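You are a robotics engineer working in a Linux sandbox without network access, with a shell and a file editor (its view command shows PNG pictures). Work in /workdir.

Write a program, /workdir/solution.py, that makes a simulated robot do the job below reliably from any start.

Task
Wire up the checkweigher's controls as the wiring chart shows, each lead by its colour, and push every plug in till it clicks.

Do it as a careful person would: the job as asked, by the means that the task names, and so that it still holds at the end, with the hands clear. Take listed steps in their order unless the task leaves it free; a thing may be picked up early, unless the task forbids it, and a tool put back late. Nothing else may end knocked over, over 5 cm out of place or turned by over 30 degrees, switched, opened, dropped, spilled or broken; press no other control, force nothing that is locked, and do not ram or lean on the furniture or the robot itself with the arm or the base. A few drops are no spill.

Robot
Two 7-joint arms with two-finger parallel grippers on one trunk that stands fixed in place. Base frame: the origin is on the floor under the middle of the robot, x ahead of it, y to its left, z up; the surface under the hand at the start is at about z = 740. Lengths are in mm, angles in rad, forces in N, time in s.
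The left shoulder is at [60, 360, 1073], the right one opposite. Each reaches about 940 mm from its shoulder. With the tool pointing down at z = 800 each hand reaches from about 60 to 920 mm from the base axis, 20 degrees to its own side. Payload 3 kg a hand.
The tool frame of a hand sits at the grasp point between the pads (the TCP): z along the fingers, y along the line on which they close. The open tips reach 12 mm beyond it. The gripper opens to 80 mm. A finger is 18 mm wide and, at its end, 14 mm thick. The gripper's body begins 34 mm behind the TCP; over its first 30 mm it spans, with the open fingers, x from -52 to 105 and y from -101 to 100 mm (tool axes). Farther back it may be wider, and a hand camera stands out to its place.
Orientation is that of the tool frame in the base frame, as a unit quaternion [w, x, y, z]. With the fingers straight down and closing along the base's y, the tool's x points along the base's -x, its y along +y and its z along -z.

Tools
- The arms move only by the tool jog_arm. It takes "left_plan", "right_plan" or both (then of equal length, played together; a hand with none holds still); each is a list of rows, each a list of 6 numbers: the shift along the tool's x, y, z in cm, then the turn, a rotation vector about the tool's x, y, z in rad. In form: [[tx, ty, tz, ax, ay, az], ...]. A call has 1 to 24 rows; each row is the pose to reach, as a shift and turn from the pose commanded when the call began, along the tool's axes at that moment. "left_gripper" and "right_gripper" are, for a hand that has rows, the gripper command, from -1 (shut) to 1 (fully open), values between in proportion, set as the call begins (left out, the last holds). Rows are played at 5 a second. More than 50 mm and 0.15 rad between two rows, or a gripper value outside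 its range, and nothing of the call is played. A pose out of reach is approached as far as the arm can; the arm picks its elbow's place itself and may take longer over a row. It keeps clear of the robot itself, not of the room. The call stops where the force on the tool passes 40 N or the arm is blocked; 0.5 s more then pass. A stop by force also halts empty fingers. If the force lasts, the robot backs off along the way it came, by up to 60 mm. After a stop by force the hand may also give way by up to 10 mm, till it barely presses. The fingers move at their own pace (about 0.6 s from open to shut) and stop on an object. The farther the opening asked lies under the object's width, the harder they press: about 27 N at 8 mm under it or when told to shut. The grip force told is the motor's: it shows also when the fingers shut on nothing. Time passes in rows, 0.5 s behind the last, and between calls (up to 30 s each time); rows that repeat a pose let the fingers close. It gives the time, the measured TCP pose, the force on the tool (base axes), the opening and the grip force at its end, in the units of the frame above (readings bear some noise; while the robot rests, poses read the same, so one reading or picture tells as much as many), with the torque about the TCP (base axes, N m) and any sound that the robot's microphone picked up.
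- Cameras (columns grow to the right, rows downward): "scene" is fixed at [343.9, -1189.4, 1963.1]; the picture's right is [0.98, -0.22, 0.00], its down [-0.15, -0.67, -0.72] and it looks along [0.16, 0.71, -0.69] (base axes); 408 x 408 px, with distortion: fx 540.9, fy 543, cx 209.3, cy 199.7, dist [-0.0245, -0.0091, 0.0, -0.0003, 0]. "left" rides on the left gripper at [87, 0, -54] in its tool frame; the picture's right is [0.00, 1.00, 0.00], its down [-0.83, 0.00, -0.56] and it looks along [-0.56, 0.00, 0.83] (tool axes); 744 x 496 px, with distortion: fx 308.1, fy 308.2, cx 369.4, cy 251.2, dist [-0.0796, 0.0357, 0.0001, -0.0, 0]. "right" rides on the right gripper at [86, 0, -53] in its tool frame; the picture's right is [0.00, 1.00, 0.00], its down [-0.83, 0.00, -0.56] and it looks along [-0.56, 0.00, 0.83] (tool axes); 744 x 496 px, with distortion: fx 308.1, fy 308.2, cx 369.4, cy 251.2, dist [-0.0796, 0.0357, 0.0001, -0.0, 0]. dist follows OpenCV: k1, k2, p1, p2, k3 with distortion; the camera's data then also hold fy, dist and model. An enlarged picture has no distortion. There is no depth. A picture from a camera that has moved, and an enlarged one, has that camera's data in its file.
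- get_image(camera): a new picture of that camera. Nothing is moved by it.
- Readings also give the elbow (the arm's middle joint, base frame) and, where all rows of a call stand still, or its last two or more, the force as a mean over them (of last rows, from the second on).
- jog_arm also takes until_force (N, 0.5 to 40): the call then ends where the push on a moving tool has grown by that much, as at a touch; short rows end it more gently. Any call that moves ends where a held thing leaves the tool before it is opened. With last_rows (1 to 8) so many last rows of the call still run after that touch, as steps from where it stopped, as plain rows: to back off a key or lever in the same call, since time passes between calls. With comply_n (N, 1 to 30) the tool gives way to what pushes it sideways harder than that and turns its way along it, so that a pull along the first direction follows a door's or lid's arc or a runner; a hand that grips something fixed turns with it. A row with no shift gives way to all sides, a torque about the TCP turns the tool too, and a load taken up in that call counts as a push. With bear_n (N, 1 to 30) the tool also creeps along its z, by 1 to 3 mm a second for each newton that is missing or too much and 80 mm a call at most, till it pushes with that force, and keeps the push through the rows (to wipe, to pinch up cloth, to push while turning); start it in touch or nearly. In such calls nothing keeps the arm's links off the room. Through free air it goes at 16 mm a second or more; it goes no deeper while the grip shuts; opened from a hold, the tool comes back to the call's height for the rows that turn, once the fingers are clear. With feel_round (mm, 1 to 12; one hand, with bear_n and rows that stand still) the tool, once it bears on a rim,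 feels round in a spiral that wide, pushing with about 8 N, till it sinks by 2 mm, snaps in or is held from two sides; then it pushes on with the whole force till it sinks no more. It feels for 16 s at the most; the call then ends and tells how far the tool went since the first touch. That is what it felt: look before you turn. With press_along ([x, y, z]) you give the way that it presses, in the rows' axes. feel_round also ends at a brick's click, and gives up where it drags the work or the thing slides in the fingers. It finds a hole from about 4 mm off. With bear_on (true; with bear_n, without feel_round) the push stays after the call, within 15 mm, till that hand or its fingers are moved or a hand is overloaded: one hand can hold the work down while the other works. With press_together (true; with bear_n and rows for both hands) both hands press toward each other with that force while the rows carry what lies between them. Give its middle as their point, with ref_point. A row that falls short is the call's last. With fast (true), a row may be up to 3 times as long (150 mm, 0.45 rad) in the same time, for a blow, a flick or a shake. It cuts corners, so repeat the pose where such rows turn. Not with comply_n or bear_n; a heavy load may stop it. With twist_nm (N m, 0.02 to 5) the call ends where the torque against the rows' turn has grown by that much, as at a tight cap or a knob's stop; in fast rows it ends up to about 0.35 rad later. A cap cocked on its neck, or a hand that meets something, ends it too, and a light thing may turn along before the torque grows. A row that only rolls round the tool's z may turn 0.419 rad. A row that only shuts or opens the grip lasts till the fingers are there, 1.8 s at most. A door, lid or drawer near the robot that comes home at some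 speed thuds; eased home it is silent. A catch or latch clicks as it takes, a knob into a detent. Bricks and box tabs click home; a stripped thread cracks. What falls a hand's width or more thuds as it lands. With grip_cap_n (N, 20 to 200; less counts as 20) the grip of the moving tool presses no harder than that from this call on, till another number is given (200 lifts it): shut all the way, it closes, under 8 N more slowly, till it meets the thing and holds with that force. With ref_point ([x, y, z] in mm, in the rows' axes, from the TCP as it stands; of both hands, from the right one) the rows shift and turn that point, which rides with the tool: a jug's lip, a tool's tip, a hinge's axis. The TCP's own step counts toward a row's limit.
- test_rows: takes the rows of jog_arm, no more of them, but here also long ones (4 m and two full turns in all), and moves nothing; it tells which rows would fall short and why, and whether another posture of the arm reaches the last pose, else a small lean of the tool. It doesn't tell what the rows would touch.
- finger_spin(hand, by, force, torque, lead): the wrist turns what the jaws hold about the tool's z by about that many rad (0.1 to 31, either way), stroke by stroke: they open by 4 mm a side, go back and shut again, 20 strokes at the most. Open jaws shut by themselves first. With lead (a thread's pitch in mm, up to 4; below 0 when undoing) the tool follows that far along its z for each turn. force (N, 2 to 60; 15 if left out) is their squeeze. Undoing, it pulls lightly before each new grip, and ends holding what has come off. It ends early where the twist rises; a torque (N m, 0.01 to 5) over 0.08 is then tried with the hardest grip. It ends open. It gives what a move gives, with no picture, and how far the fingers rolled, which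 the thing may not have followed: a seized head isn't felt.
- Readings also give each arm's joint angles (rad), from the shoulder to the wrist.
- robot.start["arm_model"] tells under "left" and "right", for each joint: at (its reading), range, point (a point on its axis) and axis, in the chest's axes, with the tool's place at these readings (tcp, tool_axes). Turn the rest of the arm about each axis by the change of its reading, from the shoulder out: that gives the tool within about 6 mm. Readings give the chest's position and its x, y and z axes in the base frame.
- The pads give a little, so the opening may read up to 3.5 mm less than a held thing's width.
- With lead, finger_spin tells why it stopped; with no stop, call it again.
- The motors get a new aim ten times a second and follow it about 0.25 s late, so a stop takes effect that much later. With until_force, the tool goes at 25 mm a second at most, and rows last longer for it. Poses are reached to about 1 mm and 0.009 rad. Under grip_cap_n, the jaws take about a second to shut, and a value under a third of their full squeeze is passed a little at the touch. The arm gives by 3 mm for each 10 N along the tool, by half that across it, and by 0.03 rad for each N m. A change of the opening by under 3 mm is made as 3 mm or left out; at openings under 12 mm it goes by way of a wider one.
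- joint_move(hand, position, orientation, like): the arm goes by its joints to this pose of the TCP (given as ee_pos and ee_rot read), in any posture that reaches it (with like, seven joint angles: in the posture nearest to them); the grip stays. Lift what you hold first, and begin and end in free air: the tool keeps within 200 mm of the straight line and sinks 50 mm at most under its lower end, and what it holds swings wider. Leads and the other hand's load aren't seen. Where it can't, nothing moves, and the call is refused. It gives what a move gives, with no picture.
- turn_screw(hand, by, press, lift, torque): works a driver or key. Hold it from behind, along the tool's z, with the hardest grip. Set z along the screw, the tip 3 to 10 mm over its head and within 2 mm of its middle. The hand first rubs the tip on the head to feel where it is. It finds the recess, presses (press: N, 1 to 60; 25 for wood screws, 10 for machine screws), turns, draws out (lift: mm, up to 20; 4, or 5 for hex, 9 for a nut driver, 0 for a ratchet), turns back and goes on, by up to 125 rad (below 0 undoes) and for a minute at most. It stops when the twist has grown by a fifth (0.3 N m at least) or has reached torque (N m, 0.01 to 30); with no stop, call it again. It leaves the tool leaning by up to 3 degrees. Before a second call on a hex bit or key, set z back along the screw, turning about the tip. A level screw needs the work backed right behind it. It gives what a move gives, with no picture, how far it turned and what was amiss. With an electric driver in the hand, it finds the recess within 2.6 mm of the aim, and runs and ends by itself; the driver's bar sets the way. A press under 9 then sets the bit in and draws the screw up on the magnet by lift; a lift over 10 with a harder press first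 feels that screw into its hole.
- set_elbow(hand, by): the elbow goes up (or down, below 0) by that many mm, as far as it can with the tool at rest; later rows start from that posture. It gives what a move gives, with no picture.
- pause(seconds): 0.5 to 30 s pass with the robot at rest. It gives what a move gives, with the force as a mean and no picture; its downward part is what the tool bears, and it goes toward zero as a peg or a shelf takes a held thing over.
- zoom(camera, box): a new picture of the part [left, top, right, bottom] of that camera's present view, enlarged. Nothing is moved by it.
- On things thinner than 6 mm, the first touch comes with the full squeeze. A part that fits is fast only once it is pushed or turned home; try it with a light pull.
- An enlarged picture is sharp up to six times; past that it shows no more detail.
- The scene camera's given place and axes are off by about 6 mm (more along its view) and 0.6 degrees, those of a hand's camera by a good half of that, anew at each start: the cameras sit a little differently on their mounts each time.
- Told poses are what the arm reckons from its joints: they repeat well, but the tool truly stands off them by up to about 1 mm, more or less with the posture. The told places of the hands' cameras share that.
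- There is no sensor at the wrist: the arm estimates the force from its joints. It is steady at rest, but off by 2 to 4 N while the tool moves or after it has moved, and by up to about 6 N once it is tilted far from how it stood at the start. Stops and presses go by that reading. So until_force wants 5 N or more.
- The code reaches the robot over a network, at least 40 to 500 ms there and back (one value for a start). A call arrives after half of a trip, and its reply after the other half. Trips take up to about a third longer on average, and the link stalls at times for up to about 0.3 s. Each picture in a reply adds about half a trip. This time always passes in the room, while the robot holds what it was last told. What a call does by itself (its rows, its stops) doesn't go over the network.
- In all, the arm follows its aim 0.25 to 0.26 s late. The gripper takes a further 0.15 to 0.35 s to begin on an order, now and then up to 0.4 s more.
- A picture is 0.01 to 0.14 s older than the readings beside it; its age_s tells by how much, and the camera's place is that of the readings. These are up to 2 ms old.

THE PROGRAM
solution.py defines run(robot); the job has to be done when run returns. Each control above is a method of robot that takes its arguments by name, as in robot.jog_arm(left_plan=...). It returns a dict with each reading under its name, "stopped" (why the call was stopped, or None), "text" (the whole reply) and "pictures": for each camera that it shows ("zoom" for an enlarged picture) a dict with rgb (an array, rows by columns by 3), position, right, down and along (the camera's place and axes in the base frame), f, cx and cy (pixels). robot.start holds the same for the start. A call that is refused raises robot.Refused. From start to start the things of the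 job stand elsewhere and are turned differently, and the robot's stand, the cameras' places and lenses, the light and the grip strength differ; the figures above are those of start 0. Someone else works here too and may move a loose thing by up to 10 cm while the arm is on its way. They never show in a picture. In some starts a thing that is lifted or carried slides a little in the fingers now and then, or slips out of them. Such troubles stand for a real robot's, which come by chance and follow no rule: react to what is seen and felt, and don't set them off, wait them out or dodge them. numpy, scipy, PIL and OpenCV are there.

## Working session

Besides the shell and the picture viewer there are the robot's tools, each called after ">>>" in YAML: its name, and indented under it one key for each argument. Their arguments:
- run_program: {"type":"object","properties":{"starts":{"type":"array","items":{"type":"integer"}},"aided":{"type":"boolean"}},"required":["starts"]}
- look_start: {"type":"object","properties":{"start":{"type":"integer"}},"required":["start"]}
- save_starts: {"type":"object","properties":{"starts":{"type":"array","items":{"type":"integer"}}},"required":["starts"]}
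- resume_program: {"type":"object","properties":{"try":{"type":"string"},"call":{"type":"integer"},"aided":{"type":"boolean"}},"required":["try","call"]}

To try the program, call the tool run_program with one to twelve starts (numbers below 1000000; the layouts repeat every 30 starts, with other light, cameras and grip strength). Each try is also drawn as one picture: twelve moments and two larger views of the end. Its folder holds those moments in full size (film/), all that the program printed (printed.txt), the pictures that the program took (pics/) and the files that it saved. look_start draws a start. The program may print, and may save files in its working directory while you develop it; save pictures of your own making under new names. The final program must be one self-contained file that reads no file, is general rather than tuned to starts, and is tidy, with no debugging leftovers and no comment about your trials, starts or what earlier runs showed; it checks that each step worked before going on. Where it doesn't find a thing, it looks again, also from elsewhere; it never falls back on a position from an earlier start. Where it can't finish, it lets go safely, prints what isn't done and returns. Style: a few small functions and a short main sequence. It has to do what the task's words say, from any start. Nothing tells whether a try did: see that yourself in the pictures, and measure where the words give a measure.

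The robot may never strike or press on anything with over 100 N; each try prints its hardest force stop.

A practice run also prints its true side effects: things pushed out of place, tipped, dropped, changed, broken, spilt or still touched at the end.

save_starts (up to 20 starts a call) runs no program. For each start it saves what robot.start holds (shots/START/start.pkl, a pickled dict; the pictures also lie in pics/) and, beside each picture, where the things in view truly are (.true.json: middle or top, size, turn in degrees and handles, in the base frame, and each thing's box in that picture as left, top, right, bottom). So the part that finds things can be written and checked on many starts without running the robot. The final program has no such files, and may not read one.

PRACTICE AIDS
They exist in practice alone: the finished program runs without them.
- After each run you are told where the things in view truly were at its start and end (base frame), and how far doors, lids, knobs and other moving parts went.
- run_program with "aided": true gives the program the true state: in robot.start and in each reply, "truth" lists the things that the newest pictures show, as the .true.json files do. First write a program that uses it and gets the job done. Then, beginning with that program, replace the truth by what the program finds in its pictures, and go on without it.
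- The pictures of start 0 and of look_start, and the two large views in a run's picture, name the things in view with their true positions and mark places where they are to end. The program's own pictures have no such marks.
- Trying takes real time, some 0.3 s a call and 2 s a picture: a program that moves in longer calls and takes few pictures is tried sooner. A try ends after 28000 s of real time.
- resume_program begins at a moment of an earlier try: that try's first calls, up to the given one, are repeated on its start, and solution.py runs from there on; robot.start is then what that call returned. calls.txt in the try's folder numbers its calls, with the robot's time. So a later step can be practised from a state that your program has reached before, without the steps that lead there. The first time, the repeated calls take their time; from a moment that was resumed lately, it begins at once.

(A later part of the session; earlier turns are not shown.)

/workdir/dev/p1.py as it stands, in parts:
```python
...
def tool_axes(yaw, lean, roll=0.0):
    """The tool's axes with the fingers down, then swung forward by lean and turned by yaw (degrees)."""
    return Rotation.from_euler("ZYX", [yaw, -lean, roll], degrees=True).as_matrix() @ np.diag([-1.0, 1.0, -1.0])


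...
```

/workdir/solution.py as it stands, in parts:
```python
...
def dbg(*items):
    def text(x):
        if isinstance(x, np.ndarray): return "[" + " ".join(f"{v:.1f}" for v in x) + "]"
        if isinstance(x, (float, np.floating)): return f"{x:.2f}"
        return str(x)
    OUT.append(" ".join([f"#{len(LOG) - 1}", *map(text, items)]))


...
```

```bash
cd /workdir && cat dev/mk.sh && wc -l dev/p1.py dev/p2.py dev/p3.py && cat dev/p1.py
```

```text
cd /workdir && cat dev/p1.py dev/p2.py dev/p3.py dev/rec.py > solution.py && python3 -c "import ast;ast.parse(open('solution.py').read())"
  178 dev/p1.py
  169 dev/p2.py
  425 dev/p3.py
  772 total
"""Wires the checkweigher: finds the rail and the plugs by camera, and clicks each plug into its socket."""
from contextlib import suppress
from itertools import product

import cv2
import numpy as np
from scipy.ndimage import map_coordinates
from scipy.optimize import least_squares
from scipy.spatial.transform import Rotation

UP = np.array([0.0, 0.0, 1.0])
TABLE_Z = 740.0
SOCKET_Z = TABLE_Z + 39.7
PLUG_Z = TABLE_Z + 7.3  # the axis of a plug that lies on the table
GRIP_Z = TABLE_Z + 15.7  # the TCP when it grips such a plug, with the fingertips just off the table
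CARRY_Z = TABLE_Z + 78.0
# The wiring chart: each lead's colour with its two sockets, in the order of work.
CHART = {"blue": ("port 4", "reject valve"), "green": ("port 1", "load cell"), "yellow": ("port 2", "photo eye"),
         "red": ("port 3", "belt encoder"), "black": ("port 5", "warning beacon")}
COLOURS = {name: colour for colour, names in CHART.items() for name in names}
# The sockets' places along the rail, in mm to the left of port 3.
SOCKETS = {"photo eye": 285.0, "load cell": 185.0, "port 1": 84.0, "port 2": 42.0, "port 3": 0.0, "port 4": -42.0,
           "port 5": -84.0, "reject valve": -180.0, "belt encoder": -270.0, "warning beacon": -355.0}
PLATE_EDGE = -33.0  # the rail's foot plate reaches out to here, in mm from the sockets
BODY_HALF, PIN_TIP = 11.3, 29.1  # mm from the middle of a plug's coloured body
SEATED = -20.5  # where that middle stands, from its socket, when the plug is home
HUES = {"red": (0, 9), "yellow": (45, 12), "green": (130, 35), "blue": (222, 25)}  # middle and half width, degrees
MOUNT_SPREAD = np.array([3, 3, 6, 0.006, 0.006, 0.006])  # how far a hand's camera tends to sit off its told place
FINGER_ROW = 330  # the fingers fill a hand camera's picture from this row on
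LEAN = 25.0  # the hand leans back by this many degrees, so that its body clears the devices


# ---------------------------------------------------------------- geometry and pictures

def unit(v):
    return v / np.linalg.norm(v, axis=-1, keepdims=True)


def heading(yaw):
    return np.array([np.cos(np.radians(yaw)), np.sin(np.radians(yaw)), 0.0])


def tool_axes(yaw, lean, roll=0.0):
    """The tool's axes with the fingers down, then swung forward by lean and turned by yaw (degrees)."""
    return Rotation.from_euler("ZYX", [yaw, -lean, roll], degrees=True).as_matrix() @ np.diag([-1.0, 1.0, -1.0])


class Rail:
    """The row of sockets. Its frame has the origin at port 3, x into the sockets and y along the row."""

    def __init__(self, x, y, yaw):
        self.origin, self.yaw = np.array([x, y, SOCKET_Z]), yaw
        self.axes = np.array([heading(yaw), heading(yaw + 90), UP])

    def point(self, ahead, left, up=0.0):
        return self.origin + np.array([ahead, left, up]) @ self.axes

    def socket(self, name):
        return self.point(0, SOCKETS[name])

    def local(self, points):
        return (points - self.origin) @ self.axes.T


class View:
    """A picture with its camera. mount holds the camera's shift (mm) and turn (rad) from its told place."""

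    def __init__(self, picture, mount=np.zeros(6)):
        self.picture, self.rgb = picture, picture["rgb"]
        told = np.array([picture["right"], picture["down"], picture["along"]], float).T
        self.eye = np.array(picture["position"], float) + told @ mount[:3]
        self.axes = told @ Rotation.from_rotvec(mount[3:]).as_matrix()
        self.focal = np.array([picture["f"], picture.get("fy", picture["f"])])
        self.centre = np.array([picture["cx"], picture["cy"]])
        self.dist = picture.get("dist", np.zeros(5))

    def project(self, points):
        local = (points - self.eye) @ self.axes
        flat = local[..., :2] / np.maximum(local[..., 2:], 1.0)
        r2 = np.minimum((flat ** 2).sum(-1, keepdims=True), 4.0)
        return self.centre + self.focal * flat * (1 + self.dist[0] * r2 + self.dist[1] * r2 ** 2)

    def shows(self, points, margin=0):
        pixel = self.project(points)
        return ((pixel >= margin) & (pixel < np.array(self.rgb.shape[1::-1]) - margin)).all(-1)

    def sample(self, image, points):
        """The image's values where a grid of points in space appears."""
        pixel = self.project(points).astype(np.float32)
        return cv2.remap(image, pixel[..., 0], pixel[..., 1], cv2.INTER_LINEAR)


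def plane_grid(origin, row_axis, rows, column_axis, columns):
    return origin + rows[:, None, None] * row_axis + columns[None, :, None] * column_axis


# ---------------------------------------------------------------- finding the rail

def socket_map(view, face_x):
    """How much each spot of the upright plane x = face_x looks like a socket; returns a lookup for points."""
    heights, lefts = np.arange(-90.0, 90.0), np.arange(-750.0, 750.0)
    grid = plane_grid(np.array([face_x, 0, SOCKET_Z]), UP, heights, heading(90), lefts)
    grey = view.sample(view.rgb.mean(2).astype(np.float32), grid)
    radius = np.hypot(*np.mgrid[-12:13, -12:13])
    ring = cv2.GaussianBlur(((radius > 4.3) & (radius < 9.5)).astype(np.float32), (0, 0), 1.2)
    match = np.pad(cv2.matchTemplate(grey, ring, cv2.TM_CCOEFF_NORMED), 12)
    hole = np.pad(cv2.matchTemplate(grey, ring[5:-5, 5:-5], cv2.TM_CCOEFF_NORMED), 7)
    score = cv2.dilate(np.clip(match, 0, 1) * np.clip(hole, 0, 1) * view.shows(grid, 10), np.ones((3, 3)))

    def lookup(points):
        hit = view.eye + (points - view.eye) * (face_x - view.eye[0]) / (points[..., :1] - view.eye[0])
        return map_coordinates(score, [hit[..., 2] - SOCKET_Z - heights[0], hit[..., 1] - lefts[0]], order=1)
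    return lookup


def find_rail(view):
    """The rail's place that puts most of its sockets on socket-like spots, with a first guess of the mount; or None.

    The height is searched too, since a camera that sits askew sees the row too high or too low.
    """
    lefts, offsets = np.arange(-300.0, 300.0, 2), np.array(list(SOCKETS.values()))
    best = (0.0,)
    for face_x in np.arange(view.eye[0] + 150, 900, 50):
        lookup, aheads = socket_map(view, face_x), face_x + np.arange(-26.0, 26.0, 2)
        for height, yaw in product(np.arange(-15.0, 16, 3), np.arange(-12.0, 13)):
            origins = plane_grid(UP * (SOCKET_Z + height), heading(0), aheads, heading(90), lefts)
            total = lookup(origins[:, :, None] + offsets[:, None] * heading(yaw + 90)).sum(-1)
            i, j = np.unravel_index(total.argmax(), total.shape)
            if total[i, j] > best[0]:
                best = (total[i, j], Rail(aheads[i], lefts[j], yaw), np.r_[-height * UP @ view.axes, 0, 0, 0])
    return best[1:] if best[0] > 3.5 else None


def socket_centre(view, rail, name, reach):
    """The point of the rail's face, within reach of the socket, round which the picture is most symmetric."""
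    guess, scale, size = rail.socket(name), 4, 11
    if not view.shows(guess, 25) or unit(guess - view.eye) @ rail.axes[0] < 0.45:
        return None
    span = np.arange(-(reach + size) * scale, (reach + size) * scale + 1) / scale
    patch = view.sample(view.rgb.astype(np.float32), plane_grid(guess, UP, span, rail.axes[1], span))
    radius = np.hypot(*np.mgrid[-size * scale:size * scale + 1, -size * scale:size * scale + 1]) / scale
    inner = slice(size * scale, -size * scale)

    def total(image, weights):
        return cv2.filter2D(image, cv2.CV_64F, weights)[inner, inner]

    patch = (patch - patch.mean((0, 1))).astype(np.float64)
    rings = [np.clip(1 - np.abs(radius - r) / 0.6, 0, 1) for r in np.arange(0, size - 0.5, 0.6)]
    disc = sum(rings)
    level = (total(patch, disc) ** 2).sum(-1) / disc.sum()
    explained = sum((total(patch, ring) ** 2).sum(-1) / ring.sum() for ring in rings) - level
    share = explained / (total((patch ** 2).sum(-1), disc) - level + 20 * disc.sum())
    i, j = np.unravel_index(share.argmax(), share.shape)
    if share[i, j] < 0.6 or min(i, j) == 0 or max(i, j) == len(share) - 1:
        return None
    peak = [(a - c) / (2 * (a - 2 * b + c)) for a, b, c in (share[i - 1:i + 2, j], share[i, j - 1:j + 2])]
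    return guess + ((i + peak[0]) / scale - reach) * UP + ((j + peak[1]) / scale - reach) * rail.axes[1]


def fit_rail(pictures, rail, mount):
    """Fits the rail's place and the camera's mounting to several pictures; also lists the sockets that fit well."""
    def misses(guess):
        place, views = Rail(*guess[:3]), [View(picture, guess[3:]) for picture in pictures]
        return np.reshape([np.cross((place.socket(name) - views[k].eye) @ views[k].axes, ray) for k, name, ray in seen], (-1, 3))

    def softened(guess):  # a false match far off has next to no pull
        errors = misses(guess)
        return np.r_[guess[3:] / MOUNT_SPREAD, np.ravel(errors / 0.4 / (1 + (errors ** 2).sum(1, keepdims=True)) ** 0.4)]

    for reach in (13, 13, 6, 4):
        seen = []
        for k, picture in enumerate(pictures):
            view = View(picture, mount)
            centres = {name: socket_centre(view, rail, name, reach) for name in SOCKETS}
            seen += [(k, name, unit((c - view.eye) @ view.axes)) for name, c in centres.items() if c is not None]
        fit = least_squares(softened, [*rail.origin[:2], rail.yaw, *mount], x_scale="jac").x
        rail, mount = Rail(*fit[:3]), fit[3:]
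    return rail, mount, [name for (_, name, _), miss in zip(seen, misses(fit)) if np.linalg.norm(miss) < 1.5]
```

```bash
cd /workdir && cat dev/p2.py
```

```text
# ---------------------------------------------------------------- finding the plugs

class Plug:
    """The middle of a plug's coloured body, the way its pin points, and how well a picture bore that out."""

    def __init__(self, centre, direction, score=0.0):
        self.centre, self.direction, self.score = centre, direction, score
        self.yaw = np.degrees(np.arctan2(direction[1], direction[0]))
        self.pitch = np.degrees(np.arcsin(direction[2]))
        self.axes = np.array([direction, heading(self.yaw + 90), np.cross(direction, heading(self.yaw + 90))])

    def overlaps(self, others):
        return any((np.abs(other.axes[:2] @ (self.centre - other.centre)) < [35, 10]).all() for other in others)


def ramp(value, low, high):
    return np.clip((value - low) / (high - low), 0, 1)


def colour_masks(rgb, seen):
    """A soft mask for each lead colour in a picture of the grey table."""
    pale = seen & (rgb.min(2) > 0.65 * rgb.max(2))
    grey = np.median(rgb[pale], axis=0) if pale.any() else 160.0
    hue, saturation, value = cv2.split(cv2.cvtColor((rgb / grey).astype(np.float32), cv2.COLOR_RGB2HSV))
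    vivid = ramp(saturation, 0.25, 0.55) * ramp(value, 0.08, 0.2)
    masks = {colour: vivid * ramp(np.abs((hue - middle + 180) % 360 - 180), width + 6, width)
             for colour, (middle, width) in HUES.items()}
    around = cv2.morphologyEx(cv2.blur(value * seen, (5, 5)), cv2.MORPH_CLOSE, np.ones((31, 31)))
    masks["black"] = ramp(value / (around + 0.01), 0.66, 0.45) * (1 - np.clip(2 * sum(masks.values()), 0, 1))
    return {colour: (mask * seen).astype(np.float32) for colour, mask in masks.items()}


def colour_of(view, plug):
    """The colour of a plug's body."""
    spots = plane_grid(plug.centre, plug.axes[0], np.arange(-14.0, -6), plug.axes[1], np.arange(-3.0, 4))
    masks = colour_masks(view.rgb.astype(np.float32), np.ones(view.rgb.shape[:2], bool))
    shares = {colour: view.sample(masks[colour], spots).mean() for colour in HUES}
    return max(shares, key=shares.get) if max(shares.values()) > 0.5 else "black"


class TableMap:
    """The table in front of the rail as one view shows it: a 1 mm grid at the plugs' height, with a mask per colour."""
    AHEAD, LEFT = np.arange(-420.0, 0.0), np.arange(-700.0, 650.0)

    def __init__(self, view, rail):
        self.view, self.rail = view, rail
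        grid = plane_grid(rail.point(0, 0, PLUG_Z - SOCKET_Z), rail.axes[0], self.AHEAD, rail.axes[1], self.LEFT)
        self.seen = view.shows(grid, 2) & (view.project(grid)[..., 1] < FINGER_ROW)
        self.masks = colour_masks(view.sample(view.rgb, grid).astype(np.float32), self.seen)
        self.masks["black"][self.AHEAD > PLATE_EDGE - 6] = 0

    def cells(self, points):
        """The rows and columns of the map in which the camera sees these points."""
        eye = self.view.eye
        local = self.rail.local(eye + (points - eye) * (PLUG_Z - eye[2]) / (points[..., 2:] - eye[2]))
        return np.array([local[..., 0] - self.AHEAD[0], local[..., 1] - self.LEFT[0]])

    def likeness(self, colour, centres, yaw):
        """How well plugs at these centres would cover the colour's mask and leave their surroundings free of it."""
        axis, sight = heading(yaw), unit(centres.mean(0) - self.view.eye)
        across = unit(np.cross(axis, sight))
        end = BODY_HALF + 4.5 * abs(axis @ sight) / np.linalg.norm(np.cross(axis, sight))

        def cover(along, beside):
            spots = plane_grid(np.zeros(3), axis, np.array(along), across, np.array(beside)).reshape(-1, 3)
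            return map_coordinates(self.masks[colour], self.cells(centres[:, None] + spots), order=1).mean(1)

        def free(along, beside):  # one side may lie in shadow or next to a cable
            lesser, greater = np.sort([cover(along, [-beside]), cover(along, [beside])], axis=0)
            return 1 - 0.55 * lesser - 0.15 * greater

        body = cover(np.linspace(1.5 - end, end - 1.5, 7), [-4.8, -3, 3, 4.8])
        tail = cover(-end - np.array([3, 6, 9, 12, 18, 24]), [-1, 1])
        front = cover(end + np.array([3, 6, 14, 20, 26]), [-3, 0, 3])
        return (body ** 2 * (0.4 + 0.6 * tail) * (1 - 0.7 * front)
                * free(np.linspace(-9, 9, 5), 9) * free(-end - np.array([2, 4, 7, 10]), 6.5))

    def candidates(self, colour):
        """What looks like a loose plug of this colour, best first."""
        disc = (np.hypot(*np.mgrid[-5:6, -5:6]) <= 5).astype(np.float32)
        thick = cv2.GaussianBlur(cv2.filter2D(self.masks[colour], -1, disc / disc.sum()), (0, 0), 2)
        thick[self.AHEAD > PLATE_EDGE] = 0
        peaks = np.argwhere((thick > 0.55) & (thick == cv2.dilate(thick, np.ones((11, 11)))))
        steps, yaws = np.arange(-9.0, 10, 1.5), np.arange(-180, 180, 8)
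        nearby = plane_grid(np.zeros(3), heading(0), steps, heading(90), steps).reshape(-1, 3)
        found, kept = [], []
        for i, j in peaks[np.argsort(-thick[tuple(peaks.T)])][:20]:
            spots = self.rail.point(self.AHEAD[i], self.LEFT[j], PLUG_Z - SOCKET_Z) + nearby
            scores = np.array([self.likeness(colour, spots, yaw) for yaw in yaws])
            a, b = np.unravel_index(scores.argmax(), scores.shape)
            found.append(Plug(spots[b], heading(yaws[a]), scores[a, b]))
        for plug in sorted(found, key=lambda p: -p.score):
            if plug.score > 0.25 and all(np.linalg.norm(plug.centre - other.centre) > 13 for other in kept):
                kept.append(plug)
        return kept

    def clutter(self, plug, colour, hanging, points):
        """How much there is over these points of the table besides the plug; hanging names the leads in sockets."""
        raised = points + 33 * ramp(self.rail.local(points)[..., :1], -190, -60) * UP
        ends = [tuple(self.cells(plug.centre + s * plug.direction)[::-1].round().astype(int).tolist()) for s in (-70, 24)]
        total = 1 - map_coordinates(self.seen.astype(np.float32), self.cells(points), order=1, mode="nearest")
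        for name, mask in self.masks.items():
            if name in (colour, "black"):
                mask = cv2.line(mask.copy(), *ends, 0, 22)
            total += map_coordinates(mask, self.cells(raised if name in hanging else points), order=1)
        return ramp(total, 0.3, 0.8)


def plug_lines(*lines):
    """Lines on a plug's surface, each from one (station, radius, angle from the camera's side) to another."""
    station, radius, angle = np.linspace(*np.moveaxis(np.array(lines, float), 1, 0), 9, axis=1).transpose(2, 0, 1)
    half = np.stack([station, radius * np.sin(np.radians(angle)), radius * np.cos(np.radians(angle))], -1)
    return np.concatenate([half, half * [1, -1, 1]])


BODY_LINES = [[(-9.5, 6.9, 90), (11, 6.9, 90)], [(12, 7.4, 90), (19.5, 7.4, 90)], [(-13, 4.2, 90), (-21, 2.9, 90)],
              [(11.3, 6.9, 0), (11.3, 6.9, 65)], [(-11.3, 4.8, 90), (-10.3, 6.5, 90)]]
SLEEVE_LINES = [[(-11.3, 4.4, 0), (-11.3, 4.4, 80)], [(-21.2, 2.9, 0), (-21.2, 2.9, 90)]]
LOOSE_LINES = plug_lines(*BODY_LINES, [(20, 7.2, 0), (20, 7.2, 65)], [(22, 2.7, 90), (27, 2.7, 90)])
SEATED_LINES = plug_lines(*BODY_LINES, *SLEEVE_LINES, [(-24, 2.2, 90), (-32, 2.2, 90)])
HELD_LINES = plug_lines(*SLEEVE_LINES, [(20, 7.3, 0), (20, 7.3, 45)], [(11.3, 6.9, 0), (11.3, 6.9, 50)],
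                        [(-9.6, 6.9, 75), (-9.6, 6.9, 145)])


def edge_lookup(view, blur):
    """Returns a function that tells, from 0 to 1, how well curves in space follow edges in the picture."""
    gy, gx = np.gradient(cv2.GaussianBlur(np.sqrt(view.rgb.astype(np.float32)), (0, 0), blur), axis=(0, 1))
    tensor = np.dstack([(a * b).sum(2) for a, b in ((gx, gx), (gx, gy), (gy, gy))])
    floor = 4 * np.median(np.sqrt(tensor[..., 0] + tensor[..., 2])) + 0.06 / blur

    def lookup(curves):
        pixel = view.project(curves).astype(np.float32)
        tx, ty = np.moveaxis(unit(np.gradient(pixel, axis=-2)), -1, 0)
        values = cv2.remap(tensor, pixel.reshape(len(pixel), -1, 2), None, cv2.INTER_LINEAR)
        xx, xy, yy = np.moveaxis(values.reshape(*tx.shape, 3), -1, 0)
        across = np.sqrt(np.maximum(xx * ty ** 2 - 2 * xy * tx * ty + yy * tx ** 2, 0))
        along = np.sqrt(np.maximum(xx * tx ** 2 + 2 * xy * tx * ty + yy * ty ** 2, 0))
        return (np.maximum(across - along, 0) / (across + floor)).mean((1, 2))
    return lookup


def fit_plug(view, plug, lines, blur, spans):
    """Moves a plug till its lines lie on the picture's edges, blurred by blur (mm).

    spans tells how far it may be off (mm): ahead, sideways, sideways at its nut alone, up at its rear, up at its nut.
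    """
    on_edges = edge_lookup(view, blur * view.focal[0] / ((plug.centre - view.eye) @ view.axes[:, 2]))

    def placed(shares):
        ahead, left, swing, rear_up, nut_up = (shares * spans).T
        direction = unit(np.c_[np.full(len(shares), 30), swing, nut_up - rear_up] @ plug.axes)
        return plug.centre + np.c_[ahead - 10, left, rear_up] @ plug.axes + 10 * direction, direction

    def score(shares):
        centre, direction = placed(shares)
        side = unit(np.cross(view.eye - centre, direction))
        frames = np.stack([direction, side, np.cross(direction, side)], 1)
        return on_edges(centre[:, None, None] + lines @ frames[:, None]) - 0.05 * (shares ** 2).sum(1)

    random, free = np.random.default_rng(0), np.array(spans) > 0
    shares = random.uniform(-1, 1, (16000, 5)) * free
    for spread in (0.1, 0.07, 0.05, 0.03, 0.02, 0.01):
        scores = np.concatenate([score(part) for part in np.array_split(shares, 8)])
        best = shares[np.argsort(-scores)[:40]]
        shares = np.r_[best, np.repeat(best, 40, 0) + random.normal(0, spread, (1600, 5)) * free]
    centre, direction = placed(best[:1])
    return Plug(centre[0], direction[0], scores.max())
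```

```bash
cd /workdir && cat dev/p3.py
```

```text
# ---------------------------------------------------------------- the arms

class Arm:
    """One arm: the pose it was told (aim), what it last read, and its own calibration against the rail."""

    def __init__(self, robot, side):
        self.robot, self.side, self.sign = robot, side, 1 if side == "left" else -1
        self.mount, self.error, self.rail, self.heard = np.zeros(6), np.zeros(3), None, ""
        self.note(robot.start)
        self.aim, self.aim_axes = self.start, self.start_axes = self.position, self.axes

    def note(self, reply):
        w, x, y, z = reply[self.side + "_ee_rot"]
        self.position, self.axes = reply[self.side + "_ee_pos"] + self.error, Rotation.from_quat([x, y, z, w]).as_matrix()
        self.width, self.force = reply[self.side + "_width"], np.array(reply[self.side + "_wrist_force"])
        self.joints = reply[self.side + "_joint angles"]
        self.heard += " ".join(line for line in reply["text"].splitlines() if line.startswith("heard"))

    def correct(self, by):
        """Notes that the hand truly stands this far from where it was taken to be."""
        self.error, self.position, self.aim = self.error + by, self.position + by, self.aim + by

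    def move(self, *poses, opening=None, step=40.0, rest=0, **options):
        """Goes in straight lines through the poses (position, axes); tells whether it got through unstopped."""
        path, (position, axes) = [], (self.aim, self.aim_axes)
        for goal, goal_axes in poses:
            turn = Rotation.from_matrix(axes.T @ goal_axes).as_rotvec()
            count = int(np.ceil(max(np.linalg.norm(goal - position) / step, np.linalg.norm(turn) / 0.13) - 1e-3))
            path += [(position + (goal - position) * k / count, axes @ Rotation.from_rotvec(turn * k / count).as_matrix())
                     for k in range(1, count + 1)]
            position, axes = goal, goal_axes
        path += [(position, axes)] * max(rest, not path)
        if opening is not None:
            options[self.side + "_gripper"] = opening / 40 - 1
        for first in range(0, len(path), 24):
            part = path[first:first + 24]
            options[self.side + "_plan"] = [
                np.r_[(p - self.aim) @ self.aim_axes / 10, Rotation.from_matrix(self.aim_axes.T @ a).as_rotvec()].tolist()
                for p, a in part]
            reply = self.robot.jog_arm(**options)
            self.note(reply)
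            if reply["stopped"] or "out of reach" in reply["text"] or np.linalg.norm(self.position - part[-1][0]) > 15:
                self.aim, self.aim_axes = self.position, self.axes
                return False
            self.aim, self.aim_axes = part[-1]
        return True

    def shift(self, by, **options):
        return self.move((self.aim + by, self.aim_axes), **options)

    def rise_to(self, height, **options):
        return self.shift(max(height - self.aim[2], 0) * UP, **options)

    def travel(self, position, axes):
        """Brings the empty hand to rest at a pose in free air, by way of its parking place if the joints run out."""
        if not self.move((position, axes), opening=80, rest=3):
            self.park()
            self.move((position, axes), rest=3)

    def park(self):
        """Takes the hand to its own side, far enough out that the shoulder cannot flip; unwinds a wrist at its limits."""
        place = np.array([590.0, 600.0 * self.sign, TABLE_Z + 200])
        if not (self.rise_to(TABLE_Z + 150) and self.move((place, tool_axes(0, 0)))):
            self.move((np.array([450.0, self.aim[1], TABLE_Z + 200]), tool_axes(0, LEAN)))
            with suppress(self.robot.Refused):
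                self.note(self.robot.joint_move(hand=self.side, position=place.tolist(), orientation=[0, 0, 1, 0],
                                                like=list(self.robot.start[self.side + "_joint angles"])))
            self.aim, self.aim_axes = self.position, self.axes

    def grip(self, opening):
        self.move(opening=opening, rest=2)

    def holds(self):
        return 12 < self.width < 15.5

    def let_go(self, opening=25):
        """Opens the fingers and draws them out along their own length, so that they hook no cable."""
        self.grip(opening)
        self.shift(-85 * self.aim_axes[:, 2], step=20)

    def view(self, picture):
        return View({**picture, "position": picture["position"] + self.error}, self.mount)

    def look(self):
        return self.view(self.robot.get_image(camera=self.side)["pictures"][self.side])

    def zoom(self, point, radius):
        """An enlarged view of what lies within radius (mm) of a point."""
        view = View(self.robot.start["pictures"][self.side], self.mount)
        as_at_start = self.start + self.start_axes @ ((point - self.position) @ self.axes)
        half = np.clip(radius * view.focal[0] / ((as_at_start - view.eye) @ view.axes[:, 2]), 55, 150)
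        middle = np.clip(view.project(as_at_start), half, np.array(view.rgb.shape[1::-1]) - half)
        box = np.r_[middle - half, middle + half].astype(int).tolist()
        return self.view(self.robot.zoom(camera=self.side, box=box)["pictures"]["zoom"])


class Arms:
    """Both arms. One works at a time, while the other waits at its side."""

    def __init__(self, robot):
        self.left, self.right = Arm(robot, "left"), Arm(robot, "right")
        self.working = self.right

    def for_work_at(self, y):
        if y * self.working.sign < -25:
            self.working.park()
            self.working = self.left if y > 0 else self.right
        return self.working


def calibrate(arm, rail, mount):
    """Fits rail and camera to this arm's half of the rail, seen from several sides; tells whether every socket agrees."""
    inner, outer = (40, 230) if arm.side == "left" else (-60, -270)
    pictures = []
    for offset in (0, -30):
        for left, ahead, up, yaw, lean in [(inner, -70, 90, 35, 5), (inner, -90, 50, 0, LEAN),
                                           (outer, -90, 50, 0, LEAN), (outer, -70, 90, -35, 5)]:
            arm.travel(rail.point(ahead, left + offset * arm.sign, up), tool_axes(rail.yaw + yaw * arm.sign, lean))
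            pictures.append(arm.look().picture)
        arm.rail, arm.mount, matched = fit_rail(pictures, rail, mount)
        fewest = min(matched.count(name) for name, left in SOCKETS.items() if left * arm.sign >= 0)
        dbg("cal", arm.side, arm.rail.origin, arm.rail.yaw, arm.mount.round(3).tolist(), len(matched), 0.0 if fewest >= 2 else 1.0)
        if fewest >= 2 and (np.abs(arm.mount) < 5 * MOUNT_SPREAD).all():
            return True
    return False


def set_up(arms):
    """Finds the rail, from several places if need be, and calibrates both arms against it; tells whether that worked."""
    for left, height in [(60, 170), (-60, 200), (200, 200), (60, 120)]:
        arm = arms.for_work_at(100)
        arm.travel(np.array([500.0, left, TABLE_Z + height]), tool_axes(0, 18))
        found = find_rail(View(arm.look().picture))
        if found and calibrate(arm, *found) and calibrate(arms.for_work_at(-100), arm.rail, np.zeros(6)):
            return True
    return False


# ---------------------------------------------------------------- picking a plug up

def closer_look(arm, *guesses):
    """Fits a plug's outline to an enlarged picture, from each guess and either way round; in doubt it faces the rail."""
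    view = arm.zoom(guesses[0].centre, 42)
    fits = [fit_plug(view, Plug(guess.centre, way * guess.direction), LOOSE_LINES, 0.4, [8, 8, 9, 0, 0])
            for guess in guesses for way in (1, -1)]
    return max(fits, key=lambda fit: fit.score + 0.03 * fit.direction @ arm.rail.axes[0])


def find_loose(arms, colour, sockets, failures):
    """Looks, from several places if need be, for a loose plug for each socket; failures make it more choosy."""
    rail, found = arms.left.rail, []
    middle = np.mean([SOCKETS[name] for name in CHART[colour]])
    for ahead, left in [(-190, 0), (-130, 70), (-130, -70), (-260, 130), (-260, -130)]:
        arm = arms.for_work_at(rail.point(0, middle + left)[1])
        spot = arm.rail.point(ahead, middle + left, 150)
        arm.travel(np.array([max(spot[0], 440), *spot[1:]]), tool_axes(rail.yaw, 0))
        for guess in TableMap(arm.look(), arm.rail).candidates(colour)[:len(sockets) + 2]:
            if not guess.overlaps(found):
                plug = closer_look(arm, guess)
                dbg(" seen", colour, rail.local(plug.centre)[:2], plug.yaw, guess.score, plug.score)
                if not plug.overlaps(found) and plug.score + 0.2 * guess.score > 0.43 + 0.01 * failures:
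                    found.append(plug)
                if len(found) == len(sockets):
                    return found
    return found


def next_move(rail, plugs, sockets):
    """Pairs plugs and sockets so that the lead stays untwisted, and picks the pair to do first."""
    lefts = [rail.local(plug.centre)[1] for plug in plugs]
    if len(plugs) == 1:
        return plugs[0], min(sockets, key=lambda name: abs(SOCKETS[name] - lefts[0]))

    def trouble(pair):
        own, other, socket = lefts[pair[0]], lefts[1 - pair[0]], SOCKETS[pair[1]]
        return abs(socket - own) + 1000 * ((socket - other) * np.sign(own - other) < 45)

    index, name = min(zip(np.argsort(lefts), sorted(sockets, key=SOCKETS.get)), key=trouble)
    return plugs[index], name


def hand_clear(rail, positions, axes):
    """Whether the hand's body, with its TCP at these positions, stays off the devices and the plugs in them."""
    corners = np.array([(x, y, -37) for x in (-23, 23) for y in (-102, -50, 0, 50, 102)] + [(-52, -18, -48), (-52, 18, -48)])
    ahead, _, up = np.moveaxis(rail.local(positions[..., None, :] + corners @ axes.T), -1, 0)
    return ((ahead < -44) | ((ahead < -2) & (up > 10))).all(-1)


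def way_in(table, plug, colour, hanging, yaw, opening, tried):
    """The fingers' way to the plug: down at a spot free of cables, sideways into line with it, then along it.

    Cables that lie over or beside the plug are so pushed aside, not caught between the fingers.
    """
    along, across, reach = heading(yaw), heading(yaw + 90), int(opening / 2 + 15)
    grip = np.array([*(plug.centre - 2 * along)[:2], GRIP_Z])
    clutter = table.clutter(plug, colour, hanging,
                            plane_grid(plug.centre, along, np.arange(-70.0, 106), across, np.arange(-125.0, 126)))
    covered = cv2.matchTemplate(clutter.astype(np.float32), np.ones((36, 2 * reach + 1), np.float32), cv2.TM_CCORR)
    ahead, left = np.mgrid[-50:91, reach - 125:126 - reach]
    in_line = grip + ahead[..., None] * along
    spots = in_line + left[..., None] * across
    # A cable pushed away from the rail soon comes taut, so spots ahead of the plug cost more than those behind it.
    cost = 2 * np.maximum(covered - 25, 0) + np.abs(left) + np.maximum(1.1 * ahead, -0.7 * ahead)
    # Stepping over the plug or its own cable sweeps only what hangs high, as cables do close to the rail.
    steps_over = (np.abs(left) > np.where(ahead < -25, 8, 3)) & (ahead < 40)
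    cost += steps_over * (30 + 1.5 * np.maximum(-105 - table.rail.local(spots)[..., 0], 0) + np.maximum(-ahead, 0))
    cost += sum(70 * (np.linalg.norm((spots - spot)[..., :2], axis=-1) < 15) for spot in tried)
    for points in (spots, in_line):
        cost[table.rail.local(points)[..., 0] > max(-60, table.rail.local(grip)[0] + 3)] = np.inf
        cost[~hand_clear(table.rail, points, tool_axes(yaw, LEAN))] = np.inf
    best = np.unravel_index(cost.argmin(), cost.shape)
    dbg("  entry", ahead[best], left[best], "covered", covered[50, 125 - reach], "->", covered[best])
    low = (2 if ahead[best] > 0 else 5) * UP
    level = 17 * UP if steps_over[best] else low
    return [spots[best] + level, in_line[best] + level, in_line[best] + low, grip + low, grip]


def pick(arm, plug, colour, hanging, tried):
    """Takes the plug by its body and lifts it; tells whether it is in the fingers. Notes failed ways in tried."""
    yaw, aside = np.clip(plug.yaw, -60, 60), (0, 25, -25)[len(tried) % 3]
    arm.travel(plug.centre + 15 * heading(yaw) + aside * heading(yaw + 90) + 130 * UP, tool_axes(yaw, 0))
    table = TableMap(arm.look(), arm.rail)
    plug = closer_look(arm, plug, *[p for p in table.candidates(colour) if np.linalg.norm(p.centre - plug.centre) < 14])
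    dbg("  close", arm.rail.local(plug.centre)[:2], plug.yaw, plug.score)
    yaws = [plug.yaw - np.sign(plug.yaw) * less for less in (0, 10, 20, 30, 40)]
    yaws = [y for y in yaws if abs(y) < 80 and hand_clear(arm.rail, plug.centre + (GRIP_Z - PLUG_Z) * UP, tool_axes(y, LEAN))]
    if plug.score < 0.28 or not yaws:
        tried.append(plug.centre)
        return False
    axes, opening = tool_axes(yaws[0], LEAN), 23 + 0.55 * abs(yaws[0] - plug.yaw)
    way = way_in(table, plug, colour, hanging, yaws[0], opening, tried)
    arm.move(*[(np.array([*way[0][:2], z]), axes) for z in (TABLE_Z + 100, TABLE_Z + 45)], opening=opening, step=25)
    if arm.move(*[(point, axes) for point in way[:-1]], step=4, until_force=7):
        arm.move((way[-1], axes), step=2, until_force=7)
    if np.linalg.norm((arm.position - way[-1])[:2]) < 5 and arm.position[2] < GRIP_Z + 11:
        arm.grip(0)
    dbg("  grasp", arm.position - way[-1], arm.width, arm.force)
    if not arm.holds():
        tried.append(way[0])
        arm.let_go(opening)
        return False
    # Out the same way but further back, which draws the plug's nose from under any cable before it is lifted.
    low, back = arm.aim[2] + 4, -22 * heading(yaws[0])
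    arm.move(*[(np.array([*point[:2], z]), axes) for point, z in
               [(way[-1], low), (way[1] + back, low), (way[0] + back, low), (way[0] + back, low + 16)]], step=8)
    arm.rise_to(CARRY_Z, step=15)
    return True


def put_down(arm, spot, socket):
    """Lays a held plug on the table near spot, a little towards its socket, and lets go."""
    if arm.width > 3:
        ahead, left, _ = arm.rail.local(spot)
        place = arm.rail.point(np.clip(ahead, -170, -95), left + np.clip(SOCKETS[socket] - left, -15, 15), -SOCKET_Z)
        axes = tool_axes(arm.rail.yaw, LEAN)
        arm.rise_to(CARRY_Z, step=15)
        arm.move((place + CARRY_Z * UP, axes), (place + (GRIP_Z + 22) * UP, axes), step=15)
        arm.move((place + (GRIP_Z + 1) * UP, axes), step=3, until_force=7)
    arm.let_go()


# ---------------------------------------------------------------- plugging in

def held_plug(arm, colour):
    """The plug in the fingers as the hand's camera sees it, or None if it is the wrong one or sits too badly."""
    expected = Plug(arm.position + 2 * arm.rail.axes[0] - (GRIP_Z - PLUG_Z) * UP, arm.rail.axes[0])
    view = arm.zoom(expected.centre, 22)
    plug = fit_plug(view, expected, HELD_LINES, 0.16, [7, 3, 0, 8, 8])
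    ahead, _, up = expected.axes @ (plug.centre - expected.centre)
    dbg("  held", expected.axes @ (plug.centre - expected.centre), plug.pitch, plug.score, arm.width, colour_of(view, plug))
    sits_well = plug.score > 0.3 and abs(ahead) < 6.5 and -3 < up < 6 and abs(plug.pitch) < 8
    return plug if sits_well and colour_of(view, plug) == colour else None


def leave_seated(arm):
    """Takes the push off a seated plug and lets go of it."""
    into = arm.rail.axes[0]
    arm.shift(((arm.position - arm.aim) @ into + 1) * into, step=5)
    arm.let_go()


def carry(arm, goal):
    """Brings the held plug to goal, facing the rail; a wrist that could flip over on the way goes with a steeper hand."""
    way = []
    if arm.joints[4] > 1.5 and 0 < arm.joints[5] < 0.3:
        yaw = np.degrees(np.arctan2(arm.aim_axes[1, 2], arm.aim_axes[0, 2]))
        way = [(arm.aim + share * (goal - arm.aim), tool_axes(yaw + share * (arm.rail.yaw - yaw), 5)) for share in (1 / 3, 2 / 3)]
        dbg("   ! steep route", arm.joints)
    return arm.move(*way, (goal, tool_axes(arm.rail.yaw, LEAN)), step=20, rest=3)


def bring_to(arm, name):
    """Carries the held plug before a socket, to one side so that the socket shows, and corrects the arm by that sight."""
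    inward = np.sign(sum(SOCKETS[other] - SOCKETS[name] for other in CHART[COLOURS[name]]))
    for aside in (24 * inward, -24 * inward):
        if not carry(arm, arm.rail.point(-56, SOCKETS[name] + aside, 46)):
            return False
        centre = socket_centre(arm.look(), arm.rail, name, 9)
        dbg("  sight", aside, None if centre is None else arm.rail.socket(name) - centre, arm.error, arm.joints)
        if centre is not None:
            arm.correct(arm.rail.socket(name) - centre)
            break
    return True


def plug_in(arm, colour, name):
    """Carries the held plug to the socket and pushes it in; tells whether it clicked."""
    rail, into = arm.rail, arm.rail.axes[0]
    for up in (0, 0, 1.5, -1.5):
        plug = bring_to(arm, name) and arm.holds() and held_plug(arm, colour)
        if not plug:
            return False
        tip = (plug.centre + PIN_TIP * plug.direction - arm.position) @ arm.axes
        axes, mouth = tool_axes(rail.yaw, LEAN - plug.pitch), rail.point(0, SOCKETS[name], up)
        above, clear, close = [(mouth - back - axes @ tip, axes) for back in (22 * into - 25 * UP, 16 * into, 5 * into)]
        if not arm.move(above, clear, close, step=12, rest=2) or arm.force @ into < -9:  # the pin met something too soon
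            dbg("   ! early touch", arm.force)
            arm.shift(-20 * into, step=6)
            return False
        arm.shift(mouth - 3.5 * into - (arm.position + arm.axes @ tip), step=3)
        arm.heard = ""
        dbg("  before", rail.local(arm.position + arm.axes @ tip) - [0, SOCKETS[name], 0], arm.force)
        for depth in (20, 4):
            unstopped = arm.shift(depth * into, step=3, rest=1)
            dbg("  push", rail.local(arm.position + arm.axes @ tip) - [0, SOCKETS[name], 0], arm.force, arm.width, arm.heard)
            if "snap" in arm.heard:
                leave_seated(arm)
                return True
            if not unstopped or arm.force @ into < -26:
                break
        arm.move(clear, step=6)
    return False


def wire_lead(arms, colour, wired):
    """Plugs in whichever ends of this lead are still loose, and adds their sockets to wired."""
    tried = []
    for _ in range(8):
        sockets = [name for name in CHART[colour] if name not in wired]
        plugs = sockets and find_loose(arms, colour, sockets, len(tried))
        if not plugs:
            return
        plug, socket = next_move(arms.left.rail, plugs, sockets)
        arm = arms.for_work_at((plug.centre[1] + arms.left.rail.socket(socket)[1]) / 2)
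        dbg(colour, socket, arm.side)
        if pick(arm, plug, colour, {COLOURS[name] for name in wired}, tried):
            spot = arm.aim
            if plug_in(arm, colour, socket):
                wired.add(socket)
                tried.clear()
            else:
                put_down(arm, spot, socket)


# ---------------------------------------------------------------- checking

def seated_plug(arm, name):
    """The plug in this socket as seen from above, or None if there is none of the right colour."""
    rail = arm.rail
    expected = Plug(rail.point(SEATED - 1, SOCKETS[name]), rail.axes[0])
    for ahead, left, up in [(-30, 0, 105), (-50, 25 * arm.sign, 90)]:
        arm.travel(rail.point(ahead, SOCKETS[name] + left, up), tool_axes(rail.yaw, 0))
        view = arm.zoom(expected.centre, 36)
        plug = fit_plug(view, expected, SEATED_LINES, 0.3, [8, 4, 5, 0, 0])
        dbg(" check", name, rail.local(plug.centre) - [SEATED, SOCKETS[name], 0], plug.yaw, plug.score, colour_of(view, plug))
        if plug.score > 0.285 and colour_of(view, plug) == COLOURS[name]:
            return plug
    return None


def push_home(arm, name, gap):
    """Takes the plug that stands gap (mm) out of a socket and pushes it in; tells whether it was felt at its stop."""
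    into, axes = arm.rail.axes[0], tool_axes(arm.rail.yaw, LEAN)
    grip = arm.rail.point(SEATED - gap - 3, SOCKETS[name], GRIP_Z - PLUG_Z)
    arm.move((grip + 55 * UP - 8 * into, axes), (grip + 22 * UP, axes), opening=25, step=20)
    if arm.move((grip, axes), step=4, until_force=8):
        arm.grip(0)
    if arm.holds():
        arm.shift((gap + 7) * into, step=3, rest=1)
    home = arm.holds() and arm.force @ into < -12 and (arm.position - grip) @ into > gap - 3
    dbg("   ! pushed again", name, gap, home, (arm.position - grip) @ into, arm.force, arm.width)
    leave_seated(arm)
    return home


def is_home(arms, name, clicked):
    """Looks whether the socket's plug is straight and fully in; where that is in doubt, it is pushed once more."""
    arm = arms.for_work_at(arms.left.rail.socket(name)[1])
    plug = seated_plug(arm, name)
    if not plug:
        return clicked and push_home(arm, name, 0)
    gap = SEATED - arm.rail.local(plug.centre)[0]
    return (clicked and gap < 1.1 and abs(plug.yaw - arm.rail.yaw) < 1.8) or push_home(arm, name, gap)


def wire_all(arms, wired):
    """Wires every lead, then checks every socket, and goes over it again while one is amiss."""
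    for _ in range(3):
        for colour in CHART:
            wire_lead(arms, colour, wired)
        for name in sorted(SOCKETS, key=SOCKETS.get):
            if is_home(arms, name, name in wired):
                wired.add(name)
            else:
                wired.discard(name)
        if len(wired) == len(SOCKETS):
            return


def run(robot):
    arms, wired = Arms(robot), set()
    try:
        if set_up(arms):
            wire_all(arms, wired)
        else:
            print("The rail's sockets could not be located.")
        arms.working.park()
    except robot.Refused as refusal:
        print("The robot refused a move:", refusal)
        arms.working.let_go()
    for name, colour in COLOURS.items():
        if name not in wired:
            print(f"Not done: the {colour} lead is not plugged into {name}.")
```

```bash
cd /workdir && cat > dev/final.sh <<'EOF'
cd /workdir && cat dev/p1.py dev/p2.py dev/p3.py | grep -v '^\s*dbg(' > solution.py && python3 -c "import ast;ast.parse(open('solution.py').read())"
EOF
sh dev/final.sh && grep -n "dbg\|open(\|imwrite\|pickle\|truth\|print(" solution.py; wc -l solution.py; python3 -m pyflakes solution.py 2>&1 | head; awk '{ if (length($0) > 130) print FILENAME": "FNR": "length($0) }' solution.py
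python3 - <<'EOF'
import ast,re
src=open('/workdir/solution.py').read()
t=ast.parse(src)
# unused locals / globals
names=[n.id for n in ast.walk(t) if isinstance(n,ast.Name) and isinstance(n.ctx,ast.Load)]
attrs=[n.attr for n in ast.walk(t) if isinstance(n,ast.Attribute) and isinstance(n.ctx,ast.Load)]
for n in t.body:
    if isinstance(n,(ast.FunctionDef,ast.ClassDef)) and n.name not in names: print("unused def",n.name)
    if isinstance(n,ast.Assign):
        for x in ast.walk(n):
            if isinstance(x,ast.Name) and isinstance(x.ctx,ast.Store) and x.id not in names: print("unused const",x.id)
for f in ast.walk(t):
    if isinstance(f,ast.FunctionDef):
        st={x.id for x in ast.walk(f) if isinstance(x,ast.Name) and isinstance(x.ctx,ast.Store)}|{a.arg for a in f.args.args}
        ld={x.id for x in ast.walk(f) if isinstance(x,ast.Name) and isinstance(x.ctx,ast.Load)}
        u=st-ld-{'_','self'}
        if u: print(f.name,u)
        if f.name not in names and f.name not in attrs and f.name!='__init__': print('unused fn',f.name)
for x in ast.walk(t):
    if isinstance(x,ast.Attribute) and isinstance(x.ctx,ast.Store) and x.attr not in attrs: print('unused attr',x.attr)
EOF
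grep -n "tool_axes(" solution.py | head -40
```

```text
751:            print("The rail's sockets could not be located.")
754:        print("The robot refused a move:", refusal)
758:            print(f"Not done: the {colour} lead is not plugged into {name}.")
758 solution.py
python3.13: No module named pyflakes
unused def run
unused fn run
43:def tool_axes(yaw, lean, roll=0.0):
412:        if not (self.rise_to(TABLE_Z + 150) and self.move((place, tool_axes(0, 0)))):
413:            self.move((np.array([450.0, self.aim[1], TABLE_Z + 200]), tool_axes(0, LEAN)))
467:            arm.travel(rail.point(ahead, left + offset * arm.sign, up), tool_axes(rail.yaw + yaw * arm.sign, lean))
480:        arm.travel(np.array([500.0, left, TABLE_Z + height]), tool_axes(0, 18))
504:        arm.travel(np.array([max(spot[0], 440), *spot[1:]]), tool_axes(rail.yaw, 0))
557:        cost[~hand_clear(table.rail, points, tool_axes(yaw, LEAN))] = np.inf
567:    arm.travel(plug.centre + 15 * heading(yaw) + aside * heading(yaw + 90) + 130 * UP, tool_axes(yaw, 0))
571:    yaws = [y for y in yaws if abs(y) < 80 and hand_clear(arm.rail, plug.centre + (GRIP_Z - PLUG_Z) * UP, tool_axes(y, LEAN))]
575:    axes, opening = tool_axes(yaws[0], LEAN), 23 + 0.55 * abs(yaws[0] - plug.yaw)
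599:        axes = tool_axes(arm.rail.yaw, LEAN)
630:        way = [(arm.aim + share * (goal - arm.aim), tool_axes(yaw + share * (arm.rail.yaw - yaw), 5)) for share in (1 / 3, 2 / 3)]
631:    return arm.move(*way, (goal, tool_axes(arm.rail.yaw, LEAN)), step=20, rest=3)
655:        axes, mouth = tool_axes(rail.yaw, LEAN - plug.pitch), rail.point(0, SOCKETS[name], up)
699:        arm.travel(rail.point(ahead, SOCKETS[name] + left, up), tool_axes(rail.yaw, 0))
709:    into, axes = arm.rail.axes[0], tool_axes(arm.rail.yaw, LEAN)
```

```bash
cd /workdir && python3 - <<'EOF'
p='dev/p1.py'
s=open(p).read()
s=s.replace('def tool_axes(yaw, lean, roll=0.0):','def tool_axes(yaw, lean):')
s=s.replace('Rotation.from_euler("ZYX", [yaw, -lean, roll], degrees=True)','Rotation.from_euler("ZY", [yaw, -lean], degrees=True)')
open(p,'w').write(s)
from scipy.spatial.transform import Rotation
import numpy as np
print(np.abs(Rotation.from_euler("ZYX",[31,-25,0],degrees=True).as_matrix()-Rotation.from_euler("ZY",[31,-25],degrees=True).as_matrix()).max())
EOF
sh dev/final.sh && sed -n 40,47p solution.py && cp solution.py dev/final_v1.py && md5sum solution.py
```

```text
0.0
    return np.array([np.cos(np.radians(yaw)), np.sin(np.radians(yaw)), 0.0])


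def tool_axes(yaw, lean):
    """The tool's axes with the fingers down, then swung forward by lean and turned by yaw (degrees)."""
    return Rotation.from_euler("ZY", [yaw, -lean], degrees=True).as_matrix() @ np.diag([-1.0, 1.0, -1.0])


225919a333cb8580701fe5b04a1b29c7  solution.py
```

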